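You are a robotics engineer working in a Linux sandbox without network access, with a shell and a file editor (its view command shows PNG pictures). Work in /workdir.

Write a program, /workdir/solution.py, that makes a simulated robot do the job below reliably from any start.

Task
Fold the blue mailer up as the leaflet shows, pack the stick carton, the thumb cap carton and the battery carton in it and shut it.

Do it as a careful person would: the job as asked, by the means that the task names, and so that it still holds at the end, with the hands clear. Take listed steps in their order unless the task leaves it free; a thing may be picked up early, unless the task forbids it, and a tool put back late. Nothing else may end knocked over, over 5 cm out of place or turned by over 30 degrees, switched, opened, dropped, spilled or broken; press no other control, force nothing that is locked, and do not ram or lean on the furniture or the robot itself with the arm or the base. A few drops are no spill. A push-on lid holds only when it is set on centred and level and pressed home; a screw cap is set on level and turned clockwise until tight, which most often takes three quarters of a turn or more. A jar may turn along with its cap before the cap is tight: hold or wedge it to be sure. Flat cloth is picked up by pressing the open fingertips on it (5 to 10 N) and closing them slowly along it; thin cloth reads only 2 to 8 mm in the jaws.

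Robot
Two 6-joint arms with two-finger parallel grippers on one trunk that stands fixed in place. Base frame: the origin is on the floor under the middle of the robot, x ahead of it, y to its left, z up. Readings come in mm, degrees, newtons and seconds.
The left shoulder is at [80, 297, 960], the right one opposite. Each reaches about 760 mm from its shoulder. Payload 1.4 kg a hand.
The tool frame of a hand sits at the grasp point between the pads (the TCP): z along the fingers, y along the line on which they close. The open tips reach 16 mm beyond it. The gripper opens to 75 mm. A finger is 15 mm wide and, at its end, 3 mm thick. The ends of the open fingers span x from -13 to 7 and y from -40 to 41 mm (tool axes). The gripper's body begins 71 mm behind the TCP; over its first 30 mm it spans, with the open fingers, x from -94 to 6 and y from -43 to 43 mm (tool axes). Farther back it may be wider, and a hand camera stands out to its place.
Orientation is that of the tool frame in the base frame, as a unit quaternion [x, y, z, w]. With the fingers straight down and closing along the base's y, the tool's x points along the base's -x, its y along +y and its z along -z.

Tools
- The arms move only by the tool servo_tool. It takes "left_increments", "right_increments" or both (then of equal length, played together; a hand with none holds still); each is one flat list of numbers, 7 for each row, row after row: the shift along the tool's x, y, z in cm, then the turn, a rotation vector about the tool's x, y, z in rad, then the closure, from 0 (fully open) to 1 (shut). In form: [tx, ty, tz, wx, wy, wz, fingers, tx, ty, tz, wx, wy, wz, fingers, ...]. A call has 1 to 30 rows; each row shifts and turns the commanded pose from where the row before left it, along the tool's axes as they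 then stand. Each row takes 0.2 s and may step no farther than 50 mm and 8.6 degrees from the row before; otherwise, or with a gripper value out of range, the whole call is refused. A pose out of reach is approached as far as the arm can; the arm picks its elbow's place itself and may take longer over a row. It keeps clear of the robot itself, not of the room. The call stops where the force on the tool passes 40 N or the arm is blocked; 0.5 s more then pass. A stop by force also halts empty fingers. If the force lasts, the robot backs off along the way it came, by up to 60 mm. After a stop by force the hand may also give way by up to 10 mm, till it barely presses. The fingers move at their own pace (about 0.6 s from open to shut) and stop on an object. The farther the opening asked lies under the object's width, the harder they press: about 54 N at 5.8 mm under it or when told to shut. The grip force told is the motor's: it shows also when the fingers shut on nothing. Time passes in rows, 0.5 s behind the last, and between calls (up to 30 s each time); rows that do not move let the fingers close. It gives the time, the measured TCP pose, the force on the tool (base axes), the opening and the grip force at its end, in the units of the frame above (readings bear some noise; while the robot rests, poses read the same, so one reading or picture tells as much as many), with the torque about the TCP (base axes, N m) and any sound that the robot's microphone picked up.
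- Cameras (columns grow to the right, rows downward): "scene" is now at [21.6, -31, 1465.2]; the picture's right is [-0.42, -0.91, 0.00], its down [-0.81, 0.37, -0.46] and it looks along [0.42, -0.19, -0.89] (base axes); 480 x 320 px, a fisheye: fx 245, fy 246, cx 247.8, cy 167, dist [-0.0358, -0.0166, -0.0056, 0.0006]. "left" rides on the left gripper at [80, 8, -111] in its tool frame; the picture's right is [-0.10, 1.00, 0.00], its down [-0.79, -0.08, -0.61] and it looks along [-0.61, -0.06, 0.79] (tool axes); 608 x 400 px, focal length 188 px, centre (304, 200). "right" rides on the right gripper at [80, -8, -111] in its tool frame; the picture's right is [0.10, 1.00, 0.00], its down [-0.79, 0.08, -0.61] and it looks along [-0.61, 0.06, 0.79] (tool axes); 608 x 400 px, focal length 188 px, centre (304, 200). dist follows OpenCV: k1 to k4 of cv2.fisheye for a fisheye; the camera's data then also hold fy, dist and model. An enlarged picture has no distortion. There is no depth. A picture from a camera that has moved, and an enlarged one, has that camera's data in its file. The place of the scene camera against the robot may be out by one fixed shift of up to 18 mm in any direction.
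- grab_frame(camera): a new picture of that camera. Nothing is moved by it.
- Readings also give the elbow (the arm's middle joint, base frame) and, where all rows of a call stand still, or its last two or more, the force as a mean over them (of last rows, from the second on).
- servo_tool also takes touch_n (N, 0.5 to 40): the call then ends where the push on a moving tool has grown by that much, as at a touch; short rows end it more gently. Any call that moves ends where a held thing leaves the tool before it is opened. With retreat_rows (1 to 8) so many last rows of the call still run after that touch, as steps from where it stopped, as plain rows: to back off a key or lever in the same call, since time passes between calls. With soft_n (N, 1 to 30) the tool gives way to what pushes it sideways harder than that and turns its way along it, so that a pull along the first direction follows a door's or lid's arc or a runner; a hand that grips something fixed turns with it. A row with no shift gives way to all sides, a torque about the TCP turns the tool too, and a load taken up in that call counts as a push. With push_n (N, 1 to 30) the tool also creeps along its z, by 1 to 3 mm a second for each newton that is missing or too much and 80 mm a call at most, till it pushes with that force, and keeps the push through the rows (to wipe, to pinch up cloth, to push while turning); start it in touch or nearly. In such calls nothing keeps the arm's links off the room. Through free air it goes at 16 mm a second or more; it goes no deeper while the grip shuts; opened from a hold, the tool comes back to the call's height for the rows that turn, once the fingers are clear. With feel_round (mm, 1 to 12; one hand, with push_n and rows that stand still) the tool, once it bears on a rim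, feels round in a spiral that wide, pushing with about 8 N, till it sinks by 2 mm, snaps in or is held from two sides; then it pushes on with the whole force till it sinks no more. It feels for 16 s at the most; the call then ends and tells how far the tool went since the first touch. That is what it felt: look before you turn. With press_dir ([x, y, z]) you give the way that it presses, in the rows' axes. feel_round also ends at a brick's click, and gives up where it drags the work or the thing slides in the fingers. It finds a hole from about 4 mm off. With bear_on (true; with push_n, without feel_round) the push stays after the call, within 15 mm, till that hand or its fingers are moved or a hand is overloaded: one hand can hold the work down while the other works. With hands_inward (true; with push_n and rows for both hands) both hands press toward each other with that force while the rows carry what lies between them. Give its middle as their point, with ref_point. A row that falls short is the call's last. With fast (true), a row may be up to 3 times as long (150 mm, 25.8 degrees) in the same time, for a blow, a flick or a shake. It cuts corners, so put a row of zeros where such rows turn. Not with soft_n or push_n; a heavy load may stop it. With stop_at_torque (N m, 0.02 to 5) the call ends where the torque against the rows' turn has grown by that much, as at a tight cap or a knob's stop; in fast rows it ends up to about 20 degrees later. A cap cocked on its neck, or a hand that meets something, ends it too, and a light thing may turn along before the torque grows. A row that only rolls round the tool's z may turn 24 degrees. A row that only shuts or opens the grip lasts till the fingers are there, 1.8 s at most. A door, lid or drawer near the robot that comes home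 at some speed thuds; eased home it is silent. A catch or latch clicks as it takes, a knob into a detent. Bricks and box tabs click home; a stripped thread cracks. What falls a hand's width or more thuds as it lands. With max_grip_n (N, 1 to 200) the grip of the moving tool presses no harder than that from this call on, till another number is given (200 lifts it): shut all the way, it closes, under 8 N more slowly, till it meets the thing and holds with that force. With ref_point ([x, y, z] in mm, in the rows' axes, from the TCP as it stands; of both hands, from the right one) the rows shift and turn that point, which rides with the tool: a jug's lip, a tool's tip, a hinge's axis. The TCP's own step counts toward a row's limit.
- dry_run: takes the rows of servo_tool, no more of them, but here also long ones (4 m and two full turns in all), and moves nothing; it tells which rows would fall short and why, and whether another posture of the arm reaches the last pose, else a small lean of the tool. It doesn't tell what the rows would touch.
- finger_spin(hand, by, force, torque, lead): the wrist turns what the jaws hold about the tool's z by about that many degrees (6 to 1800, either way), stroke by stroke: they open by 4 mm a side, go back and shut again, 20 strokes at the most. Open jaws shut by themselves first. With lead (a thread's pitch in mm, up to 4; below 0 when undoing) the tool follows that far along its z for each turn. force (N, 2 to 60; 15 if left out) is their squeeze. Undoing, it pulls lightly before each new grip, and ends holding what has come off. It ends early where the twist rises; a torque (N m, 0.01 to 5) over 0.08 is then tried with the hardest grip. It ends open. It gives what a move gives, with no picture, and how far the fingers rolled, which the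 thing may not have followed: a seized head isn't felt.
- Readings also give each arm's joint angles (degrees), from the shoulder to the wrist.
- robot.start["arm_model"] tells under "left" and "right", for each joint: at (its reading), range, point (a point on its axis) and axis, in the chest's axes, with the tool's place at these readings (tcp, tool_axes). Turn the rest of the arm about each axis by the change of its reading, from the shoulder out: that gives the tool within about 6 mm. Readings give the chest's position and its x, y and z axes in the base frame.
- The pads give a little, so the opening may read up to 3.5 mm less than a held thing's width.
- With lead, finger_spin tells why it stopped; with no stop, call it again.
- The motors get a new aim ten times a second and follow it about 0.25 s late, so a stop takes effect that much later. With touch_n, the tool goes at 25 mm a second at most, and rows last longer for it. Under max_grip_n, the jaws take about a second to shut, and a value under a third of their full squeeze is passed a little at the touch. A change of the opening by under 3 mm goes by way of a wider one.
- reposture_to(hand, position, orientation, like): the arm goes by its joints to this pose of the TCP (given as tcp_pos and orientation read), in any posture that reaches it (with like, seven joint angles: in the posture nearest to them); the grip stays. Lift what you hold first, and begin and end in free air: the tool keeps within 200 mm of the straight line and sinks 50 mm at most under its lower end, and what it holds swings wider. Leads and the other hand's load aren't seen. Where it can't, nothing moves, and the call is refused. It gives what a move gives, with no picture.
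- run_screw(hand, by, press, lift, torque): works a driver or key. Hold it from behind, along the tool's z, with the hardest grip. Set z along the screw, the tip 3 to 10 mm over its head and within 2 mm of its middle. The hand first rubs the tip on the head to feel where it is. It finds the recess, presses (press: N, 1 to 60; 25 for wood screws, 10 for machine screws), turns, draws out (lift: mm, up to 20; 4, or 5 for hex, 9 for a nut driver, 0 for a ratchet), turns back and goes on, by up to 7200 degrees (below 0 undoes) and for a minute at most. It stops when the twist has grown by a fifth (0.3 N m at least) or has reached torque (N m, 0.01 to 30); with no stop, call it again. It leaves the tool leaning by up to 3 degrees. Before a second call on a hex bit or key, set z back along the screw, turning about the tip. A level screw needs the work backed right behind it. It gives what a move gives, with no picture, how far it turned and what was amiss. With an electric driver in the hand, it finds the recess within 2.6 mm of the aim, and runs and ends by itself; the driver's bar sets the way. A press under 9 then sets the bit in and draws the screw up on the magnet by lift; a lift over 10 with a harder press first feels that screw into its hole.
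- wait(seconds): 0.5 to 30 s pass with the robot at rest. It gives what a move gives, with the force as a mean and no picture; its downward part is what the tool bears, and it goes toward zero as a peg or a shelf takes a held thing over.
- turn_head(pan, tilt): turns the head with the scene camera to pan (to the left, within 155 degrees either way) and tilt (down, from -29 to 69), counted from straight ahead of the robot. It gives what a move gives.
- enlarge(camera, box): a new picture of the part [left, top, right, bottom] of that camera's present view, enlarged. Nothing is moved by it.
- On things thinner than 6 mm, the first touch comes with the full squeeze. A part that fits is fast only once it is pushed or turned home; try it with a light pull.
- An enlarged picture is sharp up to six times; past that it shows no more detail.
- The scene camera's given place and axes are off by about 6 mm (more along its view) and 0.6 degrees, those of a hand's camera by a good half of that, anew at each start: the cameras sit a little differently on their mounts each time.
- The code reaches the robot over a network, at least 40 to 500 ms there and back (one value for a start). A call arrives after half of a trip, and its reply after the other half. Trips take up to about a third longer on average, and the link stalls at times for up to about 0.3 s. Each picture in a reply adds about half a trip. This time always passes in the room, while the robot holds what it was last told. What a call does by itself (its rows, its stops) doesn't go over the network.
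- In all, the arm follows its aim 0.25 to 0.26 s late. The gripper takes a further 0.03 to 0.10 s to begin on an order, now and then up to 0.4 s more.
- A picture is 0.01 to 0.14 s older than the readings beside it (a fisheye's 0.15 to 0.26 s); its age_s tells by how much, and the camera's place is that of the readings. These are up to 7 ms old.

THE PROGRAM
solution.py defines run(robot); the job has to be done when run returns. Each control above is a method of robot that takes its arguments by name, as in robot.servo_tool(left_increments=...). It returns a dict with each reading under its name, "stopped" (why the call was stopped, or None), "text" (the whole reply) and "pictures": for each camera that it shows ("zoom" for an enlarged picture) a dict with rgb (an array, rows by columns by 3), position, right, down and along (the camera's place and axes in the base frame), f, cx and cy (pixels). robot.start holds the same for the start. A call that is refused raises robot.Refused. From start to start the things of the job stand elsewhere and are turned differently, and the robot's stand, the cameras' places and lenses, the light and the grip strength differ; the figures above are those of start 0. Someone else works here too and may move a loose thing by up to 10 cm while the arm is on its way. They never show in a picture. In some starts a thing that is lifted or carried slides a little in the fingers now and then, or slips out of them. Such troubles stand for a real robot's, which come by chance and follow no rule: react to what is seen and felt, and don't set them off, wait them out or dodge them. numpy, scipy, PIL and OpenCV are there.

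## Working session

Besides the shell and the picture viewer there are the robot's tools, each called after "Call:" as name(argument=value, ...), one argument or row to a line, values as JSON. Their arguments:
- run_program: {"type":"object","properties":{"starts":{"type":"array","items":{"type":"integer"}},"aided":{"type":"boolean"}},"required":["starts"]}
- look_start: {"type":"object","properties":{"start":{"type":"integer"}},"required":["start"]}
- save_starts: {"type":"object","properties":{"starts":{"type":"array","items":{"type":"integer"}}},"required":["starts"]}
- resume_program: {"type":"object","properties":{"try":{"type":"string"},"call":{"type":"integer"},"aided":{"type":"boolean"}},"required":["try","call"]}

Start 0 reads:
time: 0.0
left_tcp_pos: [357.7, 255.8, 951.1]
left_orientation: [0.002, 1.0, 0.004, 0.001]
left_wrist_force: [1.4, -0.1, 0.1]
left_wrist_torque: [-0.01, -0.03, -0.02]
left_grip_width: 74.9
left_gripper_force: 0.0
left_joint angles: [7.6, 16.0, 0.0, 92.8, 71.1, 90.4, 7.4]
left_elbow: [152.0, 288.1, 1213.9]
right_tcp_pos: [308.8, -119.3, 983.3]
right_orientation: [-0.001, 1.0, -0.001, -0.008]
right_wrist_force: [0.9, -1.0, 0.0]
right_wrist_torque: [0.02, 0.01, 0.01]
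right_grip_width: 74.9
right_gripper_force: 0.0
right_joint angles: [31.5, 16.7, 0.0, 84.8, 79.3, 89.6, 31.4]
right_elbow: [141.0, -250.1, 1213.2]
chest position: [-0.0, 0.1, 960.1]
chest axes: [[1.0, -0.0004, 0.0], [0.0004, 1.0, 0.0], [0.0, 0.0, 1.0]]
head pan, tilt: [-24.6, 62.7]
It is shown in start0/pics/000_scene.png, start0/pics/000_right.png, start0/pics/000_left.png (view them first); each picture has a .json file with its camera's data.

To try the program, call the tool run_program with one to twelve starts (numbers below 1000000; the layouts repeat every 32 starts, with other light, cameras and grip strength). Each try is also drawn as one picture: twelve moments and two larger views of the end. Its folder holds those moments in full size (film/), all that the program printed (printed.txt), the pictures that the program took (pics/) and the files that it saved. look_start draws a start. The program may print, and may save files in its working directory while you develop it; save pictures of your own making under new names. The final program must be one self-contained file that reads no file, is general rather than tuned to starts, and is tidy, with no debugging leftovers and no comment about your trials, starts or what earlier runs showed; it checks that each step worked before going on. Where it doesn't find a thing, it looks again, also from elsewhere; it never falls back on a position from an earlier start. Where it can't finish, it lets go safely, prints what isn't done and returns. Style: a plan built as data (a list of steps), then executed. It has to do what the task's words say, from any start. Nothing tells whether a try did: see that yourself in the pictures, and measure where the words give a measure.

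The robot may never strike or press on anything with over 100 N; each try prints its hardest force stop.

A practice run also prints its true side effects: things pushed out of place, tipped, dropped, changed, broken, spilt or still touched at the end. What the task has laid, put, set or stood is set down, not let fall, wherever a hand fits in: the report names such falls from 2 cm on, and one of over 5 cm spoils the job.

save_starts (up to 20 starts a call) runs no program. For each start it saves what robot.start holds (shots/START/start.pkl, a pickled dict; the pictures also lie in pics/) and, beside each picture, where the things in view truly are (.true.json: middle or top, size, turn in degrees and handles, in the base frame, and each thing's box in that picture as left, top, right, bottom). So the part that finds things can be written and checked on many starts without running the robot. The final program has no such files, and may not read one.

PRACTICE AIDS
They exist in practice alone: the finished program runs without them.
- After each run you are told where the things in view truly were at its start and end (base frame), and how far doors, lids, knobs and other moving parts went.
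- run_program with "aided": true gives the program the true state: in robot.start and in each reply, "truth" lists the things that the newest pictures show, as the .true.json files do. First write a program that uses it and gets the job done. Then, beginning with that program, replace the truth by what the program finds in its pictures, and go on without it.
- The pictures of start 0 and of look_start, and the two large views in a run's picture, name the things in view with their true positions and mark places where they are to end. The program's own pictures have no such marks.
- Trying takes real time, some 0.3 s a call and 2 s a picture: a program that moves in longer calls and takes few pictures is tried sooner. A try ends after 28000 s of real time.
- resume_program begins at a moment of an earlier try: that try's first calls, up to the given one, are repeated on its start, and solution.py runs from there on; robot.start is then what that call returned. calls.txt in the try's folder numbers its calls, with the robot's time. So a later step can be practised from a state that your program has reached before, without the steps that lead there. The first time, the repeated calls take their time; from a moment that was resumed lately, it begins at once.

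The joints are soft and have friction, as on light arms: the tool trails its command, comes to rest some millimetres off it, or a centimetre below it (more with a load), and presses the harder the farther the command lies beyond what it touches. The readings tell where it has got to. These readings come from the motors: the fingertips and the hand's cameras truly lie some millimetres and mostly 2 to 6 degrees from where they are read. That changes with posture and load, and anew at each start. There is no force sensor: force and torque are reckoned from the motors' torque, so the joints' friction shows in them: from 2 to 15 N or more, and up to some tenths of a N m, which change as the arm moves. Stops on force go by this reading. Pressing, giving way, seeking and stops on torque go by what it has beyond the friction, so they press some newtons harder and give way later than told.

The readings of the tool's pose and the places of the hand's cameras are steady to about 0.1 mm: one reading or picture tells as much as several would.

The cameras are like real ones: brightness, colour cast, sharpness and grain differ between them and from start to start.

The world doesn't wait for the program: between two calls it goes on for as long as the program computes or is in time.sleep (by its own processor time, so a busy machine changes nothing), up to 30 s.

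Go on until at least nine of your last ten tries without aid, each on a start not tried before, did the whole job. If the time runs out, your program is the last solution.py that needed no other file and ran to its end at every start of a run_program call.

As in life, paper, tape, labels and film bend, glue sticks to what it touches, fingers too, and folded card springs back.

```bash
cd /workdir; ls -laR . | head -50; cat start0/pics/*.json
```

```text
.:
total 16
drwxr-xr-x  4 agent agent 4096 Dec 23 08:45 .
drwxr-xr-x 22 root  root  4096 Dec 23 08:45 ..
drwxr-xr-x  2 agent agent 4096 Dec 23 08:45 pics
drwxr-xr-x  3 agent agent 4096 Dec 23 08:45 start0

./pics:
total 8
drwxr-xr-x 2 agent agent 4096 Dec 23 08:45 .
drwxr-xr-x 4 agent agent 4096 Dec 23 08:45 ..

./start0:
total 12
drwxr-xr-x 3 agent agent 4096 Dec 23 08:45 .
drwxr-xr-x 4 agent agent 4096 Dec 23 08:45 ..
drwxr-xr-x 2 agent agent 4096 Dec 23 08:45 pics

./start0/pics:
total 988
drwxr-xr-x 2 agent agent   4096 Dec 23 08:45 .
drwxr-xr-x 3 agent agent   4096 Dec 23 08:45 ..
-rw-r--r-- 1 agent agent    197 Jan  1  1970 000_left.json
-rw-r--r-- 1 agent agent 363521 Jan  1  1970 000_left.png
-rw-r--r-- 1 agent agent    198 Jan  1  1970 000_right.json
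-rw-r--r-- 1 agent agent 391857 Jan  1  1970 000_right.png
-rw-r--r-- 1 agent agent    271 Jan  1  1970 000_scene.json
-rw-r--r-- 1 agent agent 230155 Jan  1  1970 000_scene.png
{"position": [277.7, 262.7, 1061.1], "right": [0.1025, 0.9947, 0.0077], "down": [0.7852, -0.0857, 0.6133], "along": [0.6107, -0.0568, -0.7899], "f": 187.6, "cx": 304.0, "cy": 200.0, "age_s": 0.041}{"position": [230.6, -126.0, 1095.0], "right": [-0.0988, 0.9951, -0.0001], "down": [0.7964, 0.0791, 0.5996], "along": [0.5967, 0.0592, -0.8003], "f": 187.6, "cx": 304.0, "cy": 200.0, "age_s": 0.051}{"position": [21.6, -31.0, 1465.2], "right": [-0.4169, -0.9089, 0.0], "down": [-0.808, 0.3706, -0.458], "along": [0.4163, -0.1909, -0.889], "f": 245.0, "cx": 247.8, "cy": 167.0, "fy": 246.0, "dist": [-0.0358, -0.0166, -0.0056, 0.0006], "model": "fisheye", "age_s": 0.207}
```

View /workdir/start0/pics/000_scene.png

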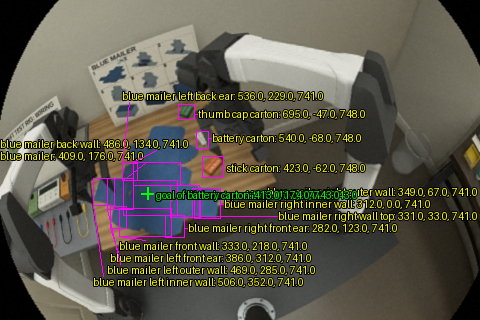

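View /workdir/start0/pics/000_right.png

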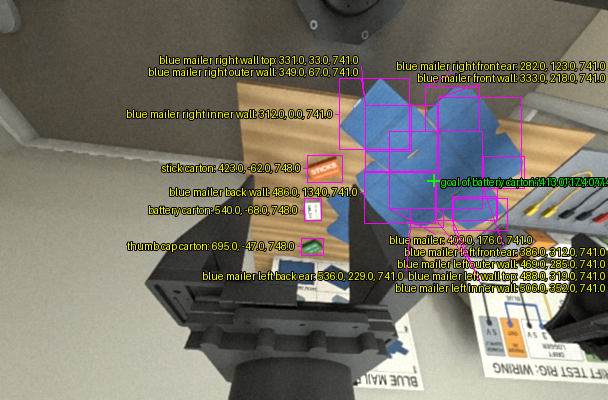

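View /workdir/start0/pics/000_left.png

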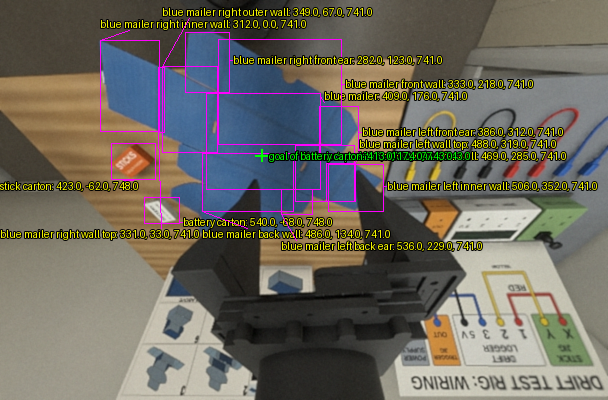

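Call:
save_starts(
  starts=[0,1,2,3,4,5,6,7,8,9,10,11,12,13,14,15],
)

```text
shots/0: start.pkl, pics/000_scene.true.json, pics/000_right.true.json, pics/000_left.true.json
shots/1: start.pkl, pics/000_scene.true.json, pics/000_right.true.json, pics/000_left.true.json
shots/2: start.pkl, pics/000_scene.true.json, pics/000_right.true.json, pics/000_left.true.json
shots/3: start.pkl, pics/000_scene.true.json, pics/000_right.true.json, pics/000_left.true.json
shots/4: start.pkl, pics/000_scene.true.json, pics/000_right.true.json, pics/000_left.true.json
shots/5: start.pkl, pics/000_scene.true.json, pics/000_right.true.json, pics/000_left.true.json
shots/6: start.pkl, pics/000_scene.true.json, pics/000_right.true.json, pics/000_left.true.json
shots/7: start.pkl, pics/000_scene.true.json, pics/000_right.true.json, pics/000_left.true.json
shots/8: start.pkl, pics/000_scene.true.json, pics/000_right.true.json, pics/000_left.true.json
shots/9: start.pkl, pics/000_scene.true.json, pics/000_right.true.json, pics/000_left.true.json
shots/10: start.pkl, pics/000_scene.true.json, pics/000_right.true.json, pics/000_left.true.json
shots/11: start.pkl, pics/000_scene.true.json, pics/000_right.true.json, pics/000_left.true.json
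shots/12: start.pkl, pics/000_scene.true.json, pics/000_right.true.json, pics/000_left.true.json
shots/13: start.pkl, pics/000_scene.true.json, pics/000_right.true.json, pics/000_left.true.json
shots/14: start.pkl, pics/000_scene.true.json, pics/000_right.true.json, pics/000_left.true.json
shots/15: start.pkl, pics/000_scene.true.json, pics/000_right.true.json, pics/000_left.true.json
```

```bash
cd /workdir; nproc; free -g; python3 -c "import sys,numpy,scipy,cv2,PIL;print(sys.version,numpy.__version__,scipy.__version__,cv2.__version__)"; pip list 2>/dev/null | head -50
```

```text
2
               total        used        free      shared  buff/cache   available
Mem:               3           0           3           0           0           3
Swap:              0           0           0
3.13.15 (main, Aug  5 2026, 12:25:43) [GCC 15.3.0] 2.3.5 1.16.1 4.12.0
```

```bash
cd /workdir; ls shots/0 shots/0/pics; cat shots/0/pics/000_scene.true.json; echo; python3 -c "
import pickle
d=pickle.load(open('shots/0/start.pkl','rb'))
for k,v in d.items():
    if k=='pictures':
        for c,p in v.items(): print(c,{a:(b if a!='rgb' else b.shape) for a,b in p.items()})
    else: print(k,repr(v))
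"
```

```text
shots/0:
pics
start.pkl

shots/0/pics:
000_left.json
000_left.png
000_left.true.json
000_right.json
000_right.png
000_right.true.json
000_scene.json
000_scene.png
000_scene.true.json
{"time_s": 0.0, "things": [{"name": "blue mailer", "centre": [409.0, 176.0, 741.0], "size": [176.0, 103.0, 3.0], "yaw": -119.0, "tilt": 0, "foot_top_z": [740.0, 743.0], "box": [123, 180, 177, 215]}, {"name": "stick carton", "centre": [423.0, -62.0, 748.0], "size": [62.0, 36.0, 17.0], "yaw": 119.0, "tilt": 0, "foot_top_z": [740.0, 757.0], "box": [202, 156, 223, 177]}, {"name": "blue mailer inside", "top": [413.0, 174.0, 743.0], "size": [132.0, 76.0], "yaw": -119.0}, {"name": "thumb cap carton", "centre": [695.0, -47.0, 748.0], "size": [52.0, 40.0, 16.0], "yaw": 136.0, "tilt": 0, "foot_top_z": [740.0, 756.0], "box": [178, 104, 194, 119]}, {"name": "battery carton", "centre": [540.0, -68.0, 748.0], "size": [56.0, 36.0, 16.0], "yaw": -167.0, "tilt": 0, "foot_top_z": [740.0, 756.0], "box": [196, 131, 208, 148]}, {"name": "blue mailer front wall", "centre": [333.0, 218.0, 741.0], "moves": "turns", "axis": [0.48, 0.88, 0.0], "pivot": [364.0, 201.0, 741.0], "now": 0.0, "shut_open": [90.0, 0.0], "box": [119, 208, 171, 236]}, {"name": "blue mailer left front ear", "centre": [386.0, 312.0, 741.0], "handles": [[398.0, 324.0, 741.0]], "moves": "turns", "axis": [0.88, -0.48, 0.0], "pivot": [373.0, 293.0, 741.0], "now": -0.0, "shut_open": [90.0, 0.0], "box": [110, 206, 126, 228]}, {"name": "blue mailer left outer wall", "centre": [469.0, 285.0, 741.0], "moves": "turns", "axis": [0.88, -0.48, 0.0], "pivot": [452.0, 253.0, 741.0], "now": -0.0, "shut_open": [90.0, 0.0], "box": [107, 178, 133, 209]}, {"name": "blue mailer left wall top", "centre": [488.0, 319.0, 741.0], "moves": "turns", "axis":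 [0.88, -0.48, 0.0], "pivot": [486.0, 315.0, 741.0], "now": -0.0, "shut_open": [90.0, 0.0]}, {"name": "blue mailer right front ear", "centre": [282.0, 123.0, 741.0], "handles": [[278.0, 107.0, 741.0]], "moves": "turns", "axis": [-0.88, 0.48, 0.0], "pivot": [291.0, 144.0, 741.0], "now": -0.0, "shut_open": [90.0, 0.0], "box": [165, 215, 184, 237]}, {"name": "blue mailer right inner wall", "centre": [312.0, 0.0, 741.0], "handles": [[299.0, -24.0, 741.0]], "moves": "turns", "axis": [-0.88, 0.48, 0.0], "pivot": [329.0, 31.0, 741.0], "now": -0.0, "shut_open": [90.0, 0.0], "box": [194, 188, 220, 218]}, {"name": "blue mailer back wall", "centre": [486.0, 134.0, 741.0], "moves": "turns", "axis": [-0.48, -0.88, 0.0], "pivot": [454.0, 151.0, 741.0], "now": -0.0, "shut_open": [90.0, 0.0], "box": [133, 162, 180, 185]}, {"name": "blue mailer left inner wall", "centre": [506.0, 352.0, 741.0], "handles": [[520.0, 376.0, 741.0]], "moves": "turns", "axis": [0.88, -0.48, 0.0], "pivot": [490.0, 321.0, 741.0], "now": -0.0, "shut_open": [90.0, 0.0], "box": [93, 178, 114, 205]}, {"name": "blue mailer left back ear", "centre": [536.0, 229.0, 741.0], "handles": [[541.0, 245.0, 741.0]], "moves": "turns", "axis": [0.88, -0.48, 0.0], "pivot": [527.0, 208.0, 741.0], "now": 0.0, "shut_open": [90.0, 0.0], "box": [122, 163, 137, 180]}, {"name": "blue mailer right outer wall", "centre": [349.0, 67.0, 741.0], "moves": "turns", "axis": [-0.88, 0.48, 0.0], "pivot": [367.0, 99.0, 741.0], "now": -0.0, "shut_open": [90.0, 0.0], "box": [170, 185, 199, 217]}, {"name": "blue mailer right wall top", "centre": [331.0, 33.0, 741.0], "moves": "turns", "axis": [-0.88, 0.48, 0.0], "pivot": [332.0, 36.0, 741.0], "now": -0.0, "shut_open": [90.0, 0.0], "box": [192, 188, 200, 217]}]}
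stopped None
text 'time: 0.0\nleft_tcp_pos: [357.7, 255.8, 951.1]\nleft_orientation: [0.002, 1.0, 0.004, 0.001]\nleft_wrist_force: [1.4, -0.1, 0.1]\nleft_wrist_torque: [-0.01, -0.03, -0.02]\nleft_grip_width: 74.9\nleft_gripper_force: 0.0\nleft_joint angles: [7.6, 16.0, 0.0, 92.8, 71.1, 90.4, 7.4]\nleft_elbow: [152.0, 288.1, 1213.9]\nright_tcp_pos: [308.8, -119.3, 983.3]\nright_orientation: [-0.001, 1.0, -0.001, -0.008]\nright_wrist_force: [0.9, -1.0, 0.0]\nright_wrist_torque: [0.02, 0.01, 0.01]\nright_grip_width: 74.9\nright_gripper_force: 0.0\nright_joint angles: [31.5, 16.7, 0.0, 84.8, 79.3, 89.6, 31.4]\nright_elbow: [141.0, -250.1, 1213.2]\nchest position: [-0.0, 0.1, 960.1]\nchest axes: [[1.0, -0.0004, 0.0], [0.0004, 1.0, 0.0], [0.0, 0.0, 1.0]]\nhead pan, tilt: [-24.6, 62.7]'
time 0.0
left_tcp_pos [357.7, 255.8, 951.1]
left_orientation [0.002, 1.0, 0.004, 0.001]
left_wrist_force [1.4, -0.1, 0.1]
left_wrist_torque [-0.01, -0.03, -0.02]
left_grip_width 74.9
left_gripper_force 0.0
left_joint angles [7.6, 16.0, 0.0, 92.8, 71.1, 90.4, 7.4]
left_elbow [152.0, 288.1, 1213.9]
right_tcp_pos [308.8, -119.3, 983.3]
right_orientation [-0.001, 1.0, -0.001, -0.008]
right_wrist_force [0.9, -1.0, 0.0]
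right_wrist_torque [0.02, 0.01, 0.01]
right_grip_width 74.9
right_gripper_force 0.0
right_joint angles [31.5, 16.7, 0.0, 84.8, 79.3, 89.6, 31.4]
right_elbow [141.0, -250.1, 1213.2]
chest position [-0.0, 0.1, 960.1]
chest axes [[1.0, -0.0004, 0.0], [0.0004, 1.0, 0.0], [0.0, 0.0, 1.0]]
head pan, tilt [-24.6, 62.7]
scene {'position': array([  21.6,  -31. , 1465.2]), 'right': array([-0.4169, -0.9089,  0.    ]), 'down': array([-0.808 ,  0.3706, -0.458 ]), 'along': array([ 0.4163, -0.1909, -0.889 ]), 'f': 245.0, 'cx': 247.8, 'cy': 167.0, 'fy': 246.0, 'dist': array([-0.0358, -0.0166, -0.0056,  0.0006]), 'model': 'fisheye', 'age_s': 0.207, 'rgb': (320, 480, 3)}
right {'position': array([ 230.6, -126. , 1095. ]), 'right': array([-9.880e-02,  9.951e-01, -1.000e-04]), 'down': array([0.7964, 0.0791, 0.5996]), 'along': array([ 0.5967,  0.0592, -0.8003]), 'f': 187.6, 'cx': 304.0, 'cy': 200.0, 'age_s': 0.051, 'rgb': (400, 608, 3)}
left {'position': array([ 277.7,  262.7, 1061.1]), 'right': array([0.1025, 0.9947, 0.0077]), 'down': array([ 0.7852, -0.0857,  0.6133]), 'along': array([ 0.6107, -0.0568, -0.7899]), 'f': 187.6, 'cx': 304.0, 'cy': 200.0, 'age_s': 0.041, 'rgb': (400, 608, 3)}
arm_model {'left': {'at': [7.56, 16.03, 0.0, 92.8, 71.1, 90.42, 7.36], 'range': [[-148.0, 173.0], [-88.0, 118.0], [0.0, 0.0], [2.0, 175.0], [-88.0, 88.0], [2.0, 178.0], [-118.0, 118.0]], 'point': [[60.0, 300.0, -40.9], [79.8, 297.3, 0.0], [79.8, 297.3, 0.0], [152.1, 287.8, 253.7], [401.1, 254.7, 231.5], [440.4, 249.5, 157.5], [401.3, 255.0, 122.2]], 'axis': [[0.0, 0.0, -1.0], [0.1315, 0.9913, 0.0], [0.0, 0.0, 0.0], [0.1315, 0.9913, 0.0], [0.1315, 0.9913, 0.0], [0.9913, -0.1315, 0.0014], [-0.0023, -0.0071, 1.0]], 'slides': [False, False, False, False, False, False, False], 'tcp': [357.6, 256.1, -8.9], 'tool_axes':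 [[-1.0, 0.0035, -0.0023], [0.0034, 1.0, 0.0071], [0.0023, 0.0071, -1.0]]}, 'right': {'at': [31.55, 16.66, 0.0, 84.82, 79.35, 89.64, 31.38], 'range': [[-148.0, 173.0], [-88.0, 118.0], [0.0, 0.0], [2.0, 175.0], [-88.0, 88.0], [2.0, 178.0], [-118.0, 118.0]], 'point': [[60.0, -300.0, -40.9], [77.0, -289.5, 0.0], [77.0, -289.5, 0.0], [141.5, -249.9, 252.9], [356.3, -118.1, 263.0], [389.1, -98.0, 188.4], [354.9, -118.7, 153.7]], 'axis': [[0.0, 0.0, 1.0], [-0.5232, 0.8522, 0.0], [0.0, 0.0, 0.0], [-0.5232, 0.8522, 0.0], [-0.5232, 0.8522, 0.0], [-0.8521, -0.5231, 0.0143], [-0.0154, -0.0022, -0.9999]], 'slides': [False, False, False, False, False, False, False], 'tcp': [308.9, -119.1, 23.4], 'tool_axes': [[-0.9999, -0.0028, 0.0154], [-0.0028, 1.0, -0.0021], [-0.0154, -0.0022, -0.9999]]}}
```

View /workdir/shots/0/pics/000_scene.png

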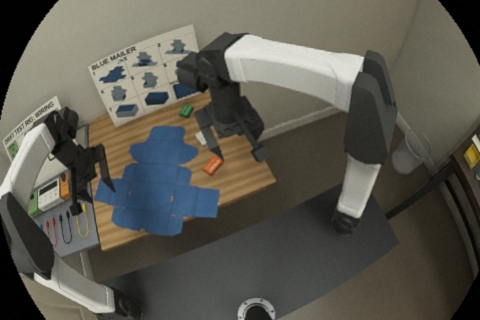

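```bash
cd /workdir; cat > mont.py <<'E'
import sys,cv2,numpy as np
def mont(files,out,cols,scale=1.0):
    ims=[cv2.imread(f) if isinstance(f,str) else f for f in files]
    ims=[cv2.resize(i,None,fx=scale,fy=scale,interpolation=cv2.INTER_AREA if scale<1 else cv2.INTER_CUBIC) for i in ims]
    h=max(i.shape[0] for i in ims);w=max(i.shape[1] for i in ims)
    rows=(len(ims)+cols-1)//cols
    M=np.zeros((rows*h,cols*w,3),np.uint8)
    for k,i in enumerate(ims):
        M[k//cols*h:k//cols*h+i.shape[0],k%cols*w:k%cols*w+i.shape[1]]=i
    cv2.imwrite(out,M)
if __name__=='__main__':
    mont(sys.argv[4:],sys.argv[1],int(sys.argv[2]),float(sys.argv[3]))
E
python3 mont.py m.png 4 1 $(for i in $(seq 0 15); do echo shots/$i/pics/000_scene.png; done)
python3 - <<'E'
import json,pickle
for s in range(16):
    T={}
    for c in ['scene','left','right']:
        for t in json.load(open(f'shots/{s}/pics/000_{c}.true.json'))['things']: T[t['name']]=t
    d=pickle.load(open(f'shots/{s}/start.pkl','rb'))
    print(s,d['left_tcp_pos'],d['right_tcp_pos'],d['chest position'],d['head pan, tilt'])
    for n in ['blue mailer','stick carton','thumb cap carton','battery carton']:
        if n in T: print('   ',n,T[n]['centre'],T[n]['size'],T[n]['yaw'])
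    print('    others',[n for n in T if not n.startswith('blue') and 'carton' not in n], T.get('blue mailer inside',{}).get('size'))
E
```

```text
0 [357.7, 255.8, 951.1] [308.8, -119.3, 983.3] [-0.0, 0.1, 960.1] [-24.6, 62.7]
    blue mailer [409.0, 176.0, 741.0] [176.0, 103.0, 3.0] -119.0
    stick carton [423.0, -62.0, 748.0] [62.0, 36.0, 17.0] 119.0
    thumb cap carton [695.0, -47.0, 748.0] [52.0, 40.0, 16.0] 136.0
    battery carton [540.0, -68.0, 748.0] [56.0, 36.0, 16.0] -167.0
    others [] [132.0, 76.0]
1 [300.5, 145.2, 1002.3] [258.7, -83.3, 1005.2] [0.1, -0.2, 960.1] [15.5, 52.7]
    blue mailer [354.0, 169.0, 741.0] [176.0, 103.0, 3.0] -89.0
    stick carton [537.0, -88.0, 748.0] [62.0, 36.0, 17.0] -109.0
    thumb cap carton [358.0, -127.0, 748.0] [52.0, 40.0, 16.0] -134.0
    battery carton [449.0, -27.0, 748.0] [56.0, 36.0, 16.0] 172.0
    others [] [132.0, 76.0]
2 [316.8, 100.1, 982.1] [253.9, -470.1, 1009.7] [0.2, 0.1, 959.8] [33.2, 68.8]
    blue mailer [444.0, 132.0, 741.0] [176.0, 103.0, 3.0] -72.0
    stick carton [403.0, -184.0, 748.0] [62.0, 36.0, 17.0] -81.0
    thumb cap carton [689.0, -179.0, 748.0] [52.0, 40.0, 16.0] -20.0
    battery carton [508.0, -178.0, 748.0] [56.0, 36.0, 16.0] -49.0
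    others [] [132.0, 76.0]
3 [308.7, 123.6, 988.0] [314.5, -109.9, 952.1] [-0.0, 0.0, 959.9] [5.9, 62.4]
    blue mailer [429.0, 134.0, 741.0] [176.0, 103.0, 3.0] -85.0
    stick carton [584.0, -113.0, 748.0] [62.0, 36.0, 17.0] 144.0
    thumb cap carton [436.0, -159.0, 748.0] [52.0, 40.0, 16.0] -103.0
    battery carton [299.0, -177.0, 748.0] [56.0, 36.0, 16.0] -157.0
    others [] [132.0, 76.0]
4 [368.4, 272.5, 950.6] [362.9, -469.4, 950.0] [0.1, -0.0, 959.8] [18.7, 68.8]
    blue mailer [454.0, 231.0, 741.0] [176.0, 103.0, 3.0] -76.0
    stick carton [505.0, -78.0, 748.0] [62.0, 36.0, 17.0] 29.0
    thumb cap carton [641.0, -45.0, 748.0] [52.0, 40.0, 16.0] 89.0
    battery carton [654.0, 36.0, 748.0] [56.0, 36.0, 16.0] 28.0
    others [] [132.0, 76.0]
5 [300.7, 149.5, 995.3] [305.7, -132.7, 996.2] [0.1, -0.1, 959.9] [-15.5, 59.5]
    blue mailer [400.0, 146.0, 741.0] [176.0, 103.0, 3.0] -82.0
    stick carton [622.0, -54.0, 748.0] [62.0, 36.0, 17.0] 52.0
    thumb cap carton [446.0, -167.0, 748.0] [52.0, 40.0, 16.0] 96.0
    battery carton [380.0, -129.0, 748.0] [56.0, 36.0, 16.0] -108.0
    others [] [132.0, 76.0]
6 [316.3, 103.9, 953.1] [258.4, -92.9, 1001.2] [-0.1, 0.2, 960.0] [-18.8, 60.6]
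    blue mailer [380.0, 134.0, 741.0] [176.0, 103.0, 3.0] -91.0
    stick carton [285.0, -150.0, 748.0] [62.0, 36.0, 17.0] 59.0
    thumb cap carton [395.0, -153.0, 748.0] [52.0, 40.0, 16.0] -24.0
    battery carton [471.0, -156.0, 748.0] [56.0, 36.0, 16.0] -118.0
    others [] [132.0, 76.0]
7 [289.0, 165.8, 1021.0] [324.1, -84.9, 951.6] [0.1, -0.2, 959.9] [43.9, 66.6]
    blue mailer [468.0, 223.0, 741.0] [176.0, 103.0, 3.0] -95.0
    stick carton [353.0, -16.0, 748.0] [62.0, 36.0, 17.0] -48.0
    thumb cap carton [478.0, -85.0, 748.0] [52.0, 40.0, 16.0] -127.0
    battery carton [350.0, -105.0, 748.0] [56.0, 36.0, 16.0] -60.0
    others [] [132.0, 76.0]
8 [323.8, 223.2, 993.7] [313.3, -121.1, 951.9] [-0.1, 0.1, 959.9] [9.6, 68.4]
    blue mailer [392.0, 200.0, 741.0] [176.0, 103.0, 3.0] -75.0
    stick carton [519.0, -66.0, 748.0] [62.0, 36.0, 17.0] -132.0
    thumb cap carton [406.0, -134.0, 748.0] [52.0, 40.0, 16.0] -179.0
    battery carton [323.0, -88.0, 748.0] [56.0, 36.0, 16.0] 41.0
    others [] [132.0, 76.0]
9 [322.1, 232.3, 981.6] [284.8, -435.1, 992.4] [-0.1, 0.0, 960.0] [-9.0, 68.8]
    blue mailer [460.0, 208.0, 741.0] [176.0, 103.0, 3.0] -78.0
    stick carton [478.0, -94.0, 748.0] [62.0, 36.0, 17.0] 116.0
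    thumb cap carton [622.0, 16.0, 748.0] [52.0, 40.0, 16.0] -96.0
    battery carton [579.0, -106.0, 748.0] [56.0, 36.0, 16.0] 85.0
    others [] [132.0, 76.0]
10 [302.6, 251.8, 987.3] [268.5, -55.2, 972.8] [-0.0, -0.0, 959.9] [20.0, 61.3]
    blue mailer [397.0, 264.0, 741.0] [176.0, 103.0, 3.0] -64.0
    stick carton [379.0, 35.0, 748.0] [62.0, 36.0, 17.0] -57.0
    thumb cap carton [607.0, 49.0, 748.0] [52.0, 40.0, 16.0] -13.0
    battery carton [585.0, -53.0, 748.0] [56.0, 36.0, 16.0] 18.0
    others [] [132.0, 76.0]
11 [267.3, 49.4, 1003.3] [298.2, -150.4, 1005.9] [-0.1, -0.2, 960.0] [-22.2, 40.1]
    blue mailer [407.0, 59.0, 741.0] [176.0, 103.0, 3.0] -83.0
    stick carton [381.0, -243.0, 748.0] [62.0, 36.0, 17.0] 163.0
    thumb cap carton [583.0, -174.0, 748.0] [52.0, 40.0, 16.0] 2.0
    battery carton [354.0, -139.0, 748.0] [56.0, 36.0, 16.0] -106.0
    others [] [132.0, 76.0]
12 [350.8, 184.6, 951.8] [311.7, -120.8, 952.1] [0.1, 0.1, 959.9] [-17.8, 60.0]
    blue mailer [430.0, 195.0, 741.0] [176.0, 103.0, 3.0] -113.0
    stick carton [386.0, -99.0, 748.0] [62.0, 36.0, 17.0] 133.0
    thumb cap carton [559.0, -161.0, 748.0] [52.0, 40.0, 16.0] -96.0
    battery carton [500.0, -63.0, 748.0] [56.0, 36.0, 16.0] 16.0
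    others [] [132.0, 76.0]
13 [320.2, 229.5, 998.4] [365.5, -465.2, 951.5] [-0.1, -0.0, 959.9] [1.2, 48.5]
    blue mailer [452.0, 245.0, 741.0] [176.0, 103.0, 3.0] -115.0
    stick carton [478.0, 10.0, 748.0] [62.0, 36.0, 17.0] -55.0
    thumb cap carton [450.0, -126.0, 748.0] [52.0, 40.0, 16.0] -134.0
    battery carton [645.0, -27.0, 748.0] [56.0, 36.0, 16.0] 172.0
    others [] [132.0, 76.0]
14 [338.0, 203.6, 950.8] [307.3, -127.2, 951.5] [0.0, -0.0, 960.1] [-0.3, 39.9]
    blue mailer [451.0, 189.0, 741.0] [176.0, 103.0, 3.0] -123.0
    stick carton [427.0, -62.0, 748.0] [62.0, 36.0, 17.0] 102.0
    thumb cap carton [353.0, -97.0, 748.0] [52.0, 40.0, 16.0] 117.0
    battery carton [432.0, -161.0, 748.0] [56.0, 36.0, 16.0] 2.0
    others [] [132.0, 76.0]
15 [292.6, 157.9, 995.8] [266.5, -456.5, 1007.6] [-0.0, 0.1, 959.9] [16.1, 44.8]
    blue mailer [458.0, 152.0, 741.0] [176.0, 103.0, 3.0] -105.0
    stick carton [353.0, -136.0, 748.0] [62.0, 36.0, 17.0] 69.0
    thumb cap carton [496.0, -109.0, 748.0] [52.0, 40.0, 16.0] -141.0
    battery carton [601.0, -137.0, 748.0] [56.0, 36.0, 16.0] 60.0
    others [] [132.0, 76.0]
```

View /workdir/m.png

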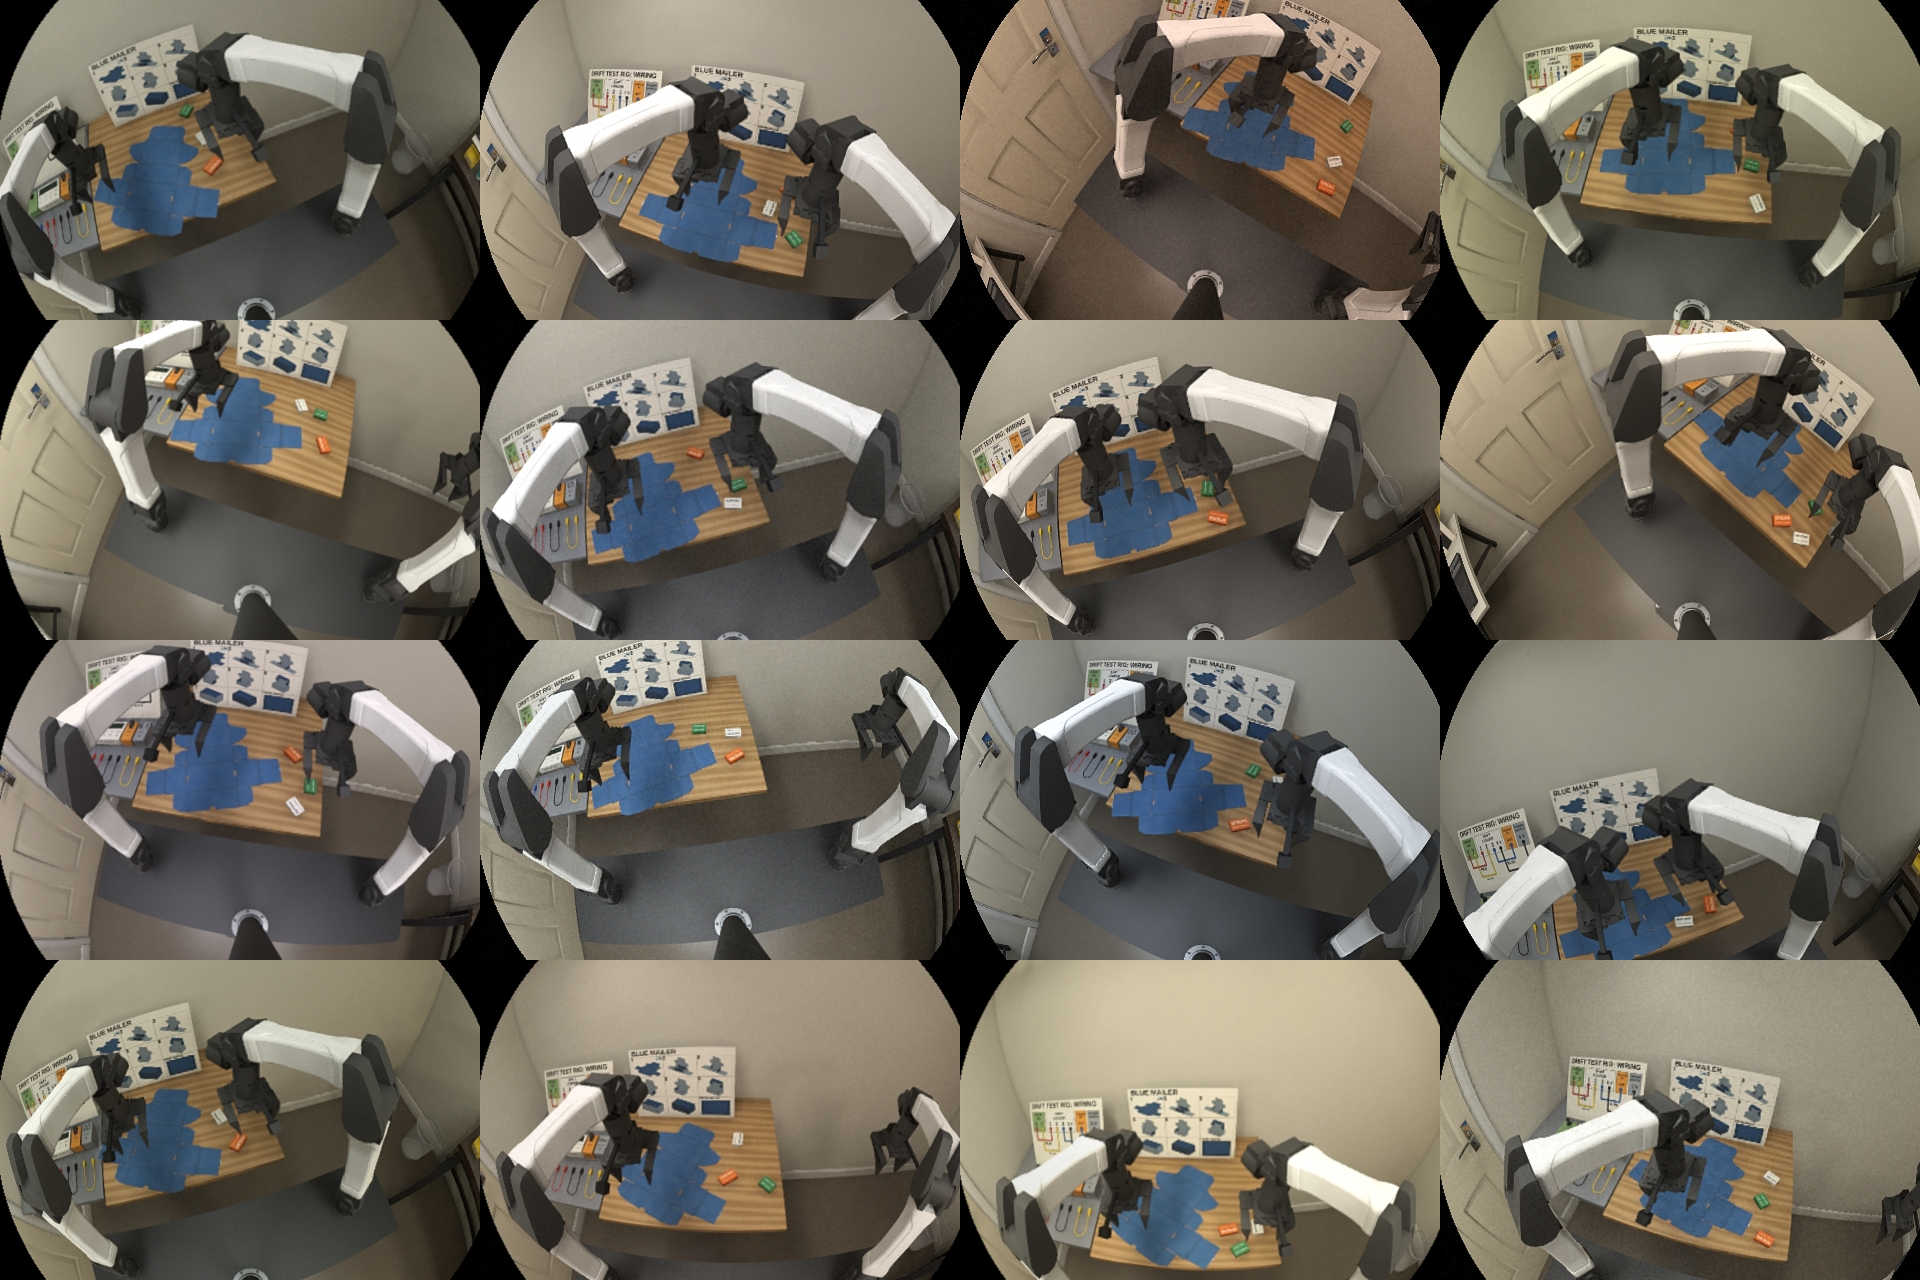

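```bash
cd /workdir; cat > solution.py <<'E'
import numpy as np, cv2
def save(n,p): cv2.imwrite(n,cv2.cvtColor(p['rgb'],cv2.COLOR_RGB2BGR))
def run(robot):
    r=robot.reposture_to(hand='left',position=[300,480,1050],orientation=[0,1,0,0]); print(r['text'])
    r=robot.reposture_to(hand='right',position=[300,-400,1050],orientation=[0,1,0,0]); print(r['text'])
    r=robot.turn_head(pan=14,tilt=45); print(r['text'], list(r['pictures']))
    r=robot.grab_frame(camera='scene'); print(r['text'])
    p=r['pictures']['scene']
    def proj(P):
        d=np.array(P)-p['position']; c=np.array([d@p['right'],d@p['down'],d@p['along']])
        th=np.arctan2(np.hypot(c[0],c[1]),c[2]); k=c[:2]/np.hypot(c[0],c[1])*th*p['f']
        return k+[p['cx'],p['cy']]
    u,v=proj([790,200,830]); print(u,v)
    for box in ([u-80,v-60,u+80,v+50],[u-70,v-40,u,v+10],[u-25,v-40,u+45,v+10],[u,v-40,u+70,v+10],[u-70,v-10,u,v+40],[u-25,v-10,u+45,v+40],[u,v-10,u+70,v+40]):
        r=robot.enlarge(camera='scene',box=[int(b) for b in box]); print(r['text'])
    u,v=proj([500,160,740])
    r=robot.enlarge(camera='scene',box=[int(b) for b in [u-95,v-70,u+95,v+80]]); print(r['text'])
    r=robot.servo_tool(left_increments=[0,0,0,0,0,0,1]*3); print(r['text'], list(r['pictures']))
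E
```

```text
(no output)
```

Call:
run_program(
  starts=[14],
  aided=true,
)

```text
start 14: the program crashed; ended at 0 s after 1 calls; force stops 0; side effects: none; picture: runs/002_start14/film.png
truly, at the start (base frame, mm): blue mailer middle [451.0, 189.0, 741.0], turned -123.0 degrees; stick carton middle [427.0, -62.0, 748.0], turned 102.0 degrees; blue mailer inside top [455.0, 187.0, 743.0], turned -123.0 degrees; thumb cap carton middle [353.0, -97.0, 748.0], turned 117.0 degrees; battery carton middle [432.0, -161.0, 748.0], turned 2.0 degrees; blue mailer front wall middle [379.0, 236.0, 741.0], turned to 0.0 degrees (shut 90.0, open 0.0); blue mailer right front ear middle [321.0, 145.0, 741.0], turned to -0.0 degrees (shut 90.0, open 0.0); blue mailer right outer wall middle [384.0, 85.0, 741.0], turned to -0.0 degrees (shut 90.0, open 0.0); blue mailer right inner wall middle [342.0, 20.0, 741.0], turned to -0.0 degrees (shut 90.0, open 0.0); blue mailer right wall top middle [363.0, 52.0, 741.0], turned to -0.0 degrees (shut 90.0, open 0.0); blue mailer left front ear middle [438.0, 326.0, 741.0], turned to -0.0 degrees (shut 90.0, open 0.0); blue mailer back wall middle [525.0, 142.0, 741.0], turned to -0.0 degrees (shut 90.0, open 0.0); blue mailer right back ear middle [465.0, 52.0, 741.0], turned to 0.0 degrees (shut 90.0, open 0.0); blue mailer left outer wall middle [519.0, 293.0, 741.0], turned to -0.0 degrees (shut 90.0, open 0.0); blue mailer left wall top middle [540.0, 326.0, 741.0], turned to -0.0 degrees (shut 90.0, open 0.0); blue mailer left back ear middle [582.0, 233.0, 741.0], turned to 0.0 degrees (shut 90.0, open 0.0)
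truly, at the end (base frame, mm): blue mailer middle [451.0, 189.0, 741.0], turned -123.0 degrees; stick carton middle [427.0, -62.0, 748.0], turned 102.0 degrees; blue mailer inside top [455.0, 187.0, 743.0], turned -123.0 degrees; thumb cap carton middle [353.0, -97.0, 748.0], turned 117.0 degrees; battery carton middle [432.0, -161.0, 748.0], turned 2.0 degrees; blue mailer front wall middle [379.0, 236.0, 741.0], turned to 0.0 degrees (shut 90.0, open 0.0); blue mailer right front ear middle [321.0, 145.0, 741.0], turned to -0.0 degrees (shut 90.0, open 0.0); blue mailer right outer wall middle [384.0, 85.0, 741.0], turned to -0.0 degrees (shut 90.0, open 0.0); blue mailer right inner wall middle [342.0, 20.0, 741.0], turned to -0.0 degrees (shut 90.0, open 0.0); blue mailer right wall top middle [363.0, 52.0, 741.0], turned to -0.0 degrees (shut 90.0, open 0.0); blue mailer left front ear middle [438.0, 326.0, 741.0], turned to -0.0 degrees (shut 90.0, open 0.0); blue mailer back wall middle [525.0, 142.0, 741.0], turned to -0.0 degrees (shut 90.0, open 0.0); blue mailer right back ear middle [465.0, 52.0, 741.0], turned to 0.0 degrees (shut 90.0, open 0.0); blue mailer left outer wall middle [519.0, 293.0, 741.0], turned to -0.0 degrees (shut 90.0, open 0.0); blue mailer left wall top middle [540.0, 326.0, 741.0], turned to -0.0 degrees (shut 90.0, open 0.0); blue mailer left back ear middle [582.0, 233.0, 741.0], turned to 0.0 degrees (shut 90.0, open 0.0)
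truly, parts that move: blue mailer front wall turns from 90 (shut) to 0 (open) degrees: 0 at the start, 0 to 0 on the way, 0 at the end; blue mailer right front ear turns from 90 (shut) to 0 (open) degrees: -0 at the start, -0 to -0 on the way, -0 at the end; blue mailer right outer wall turns from 90 (shut) to 0 (open) degrees: -0 at the start, -0 to -0 on the way, -0 at the end; blue mailer right inner wall turns from 90 (shut) to 0 (open) degrees: -0 at the start, -0 to -0 on the way, -0 at the end; blue mailer right wall top turns from 90 (shut) to 0 (open) degrees: -0 at the start, -0 to -0 on the way, -0 at the end; blue mailer left front ear turns from 90 (shut) to 0 (open) degrees: -0 at the start, -0 to -0 on the way, -0 at the end; blue mailer back wall turns from 90 (shut) to 0 (open) degrees: -0 at the start, -0 to -0 on the way, -0 at the end; blue mailer right back ear turns from 90 (shut) to 0 (open) degrees: 0 at the start, 0 to 0 on the way, 0 at the end
Traceback (most recent call last):
  File "solution.py", line 4, in run
    r=robot.reposture_to(hand='left',position=[300,480,1050],orientation=[0,1,0,0]); print(r['text'])
Refused: it found no way there; nothing moved
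```

Call:
save_starts(
  starts=[16,17,18,19,20,21,22,23,24,25,26,27,28,29,30,31],
)

```text
shots/16: start.pkl, pics/000_scene.true.json, pics/000_right.true.json, pics/000_left.true.json
shots/17: start.pkl, pics/000_scene.true.json, pics/000_right.true.json, pics/000_left.true.json
shots/18: start.pkl, pics/000_scene.true.json, pics/000_right.true.json, pics/000_left.true.json
shots/19: start.pkl, pics/000_scene.true.json, pics/000_right.true.json, pics/000_left.true.json
shots/20: start.pkl, pics/000_scene.true.json, pics/000_right.true.json, pics/000_left.true.json
shots/21: start.pkl, pics/000_scene.true.json, pics/000_right.true.json, pics/000_left.true.json
shots/22: start.pkl, pics/000_scene.true.json, pics/000_right.true.json, pics/000_left.true.json
shots/23: start.pkl, pics/000_scene.true.json, pics/000_right.true.json, pics/000_left.true.json
shots/24: start.pkl, pics/000_scene.true.json, pics/000_right.true.json, pics/000_left.true.json
shots/25: start.pkl, pics/000_scene.true.json, pics/000_right.true.json, pics/000_left.true.json
shots/26: start.pkl, pics/000_scene.true.json, pics/000_right.true.json, pics/000_left.true.json
shots/27: start.pkl, pics/000_scene.true.json, pics/000_right.true.json, pics/000_left.true.json
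shots/28: start.pkl, pics/000_scene.true.json, pics/000_right.true.json, pics/000_left.true.json
shots/29: start.pkl, pics/000_scene.true.json, pics/000_right.true.json, pics/000_left.true.json
shots/30: start.pkl, pics/000_scene.true.json, pics/000_right.true.json, pics/000_left.true.json
shots/31: start.pkl, pics/000_scene.true.json, pics/000_right.true.json, pics/000_left.true.json
```

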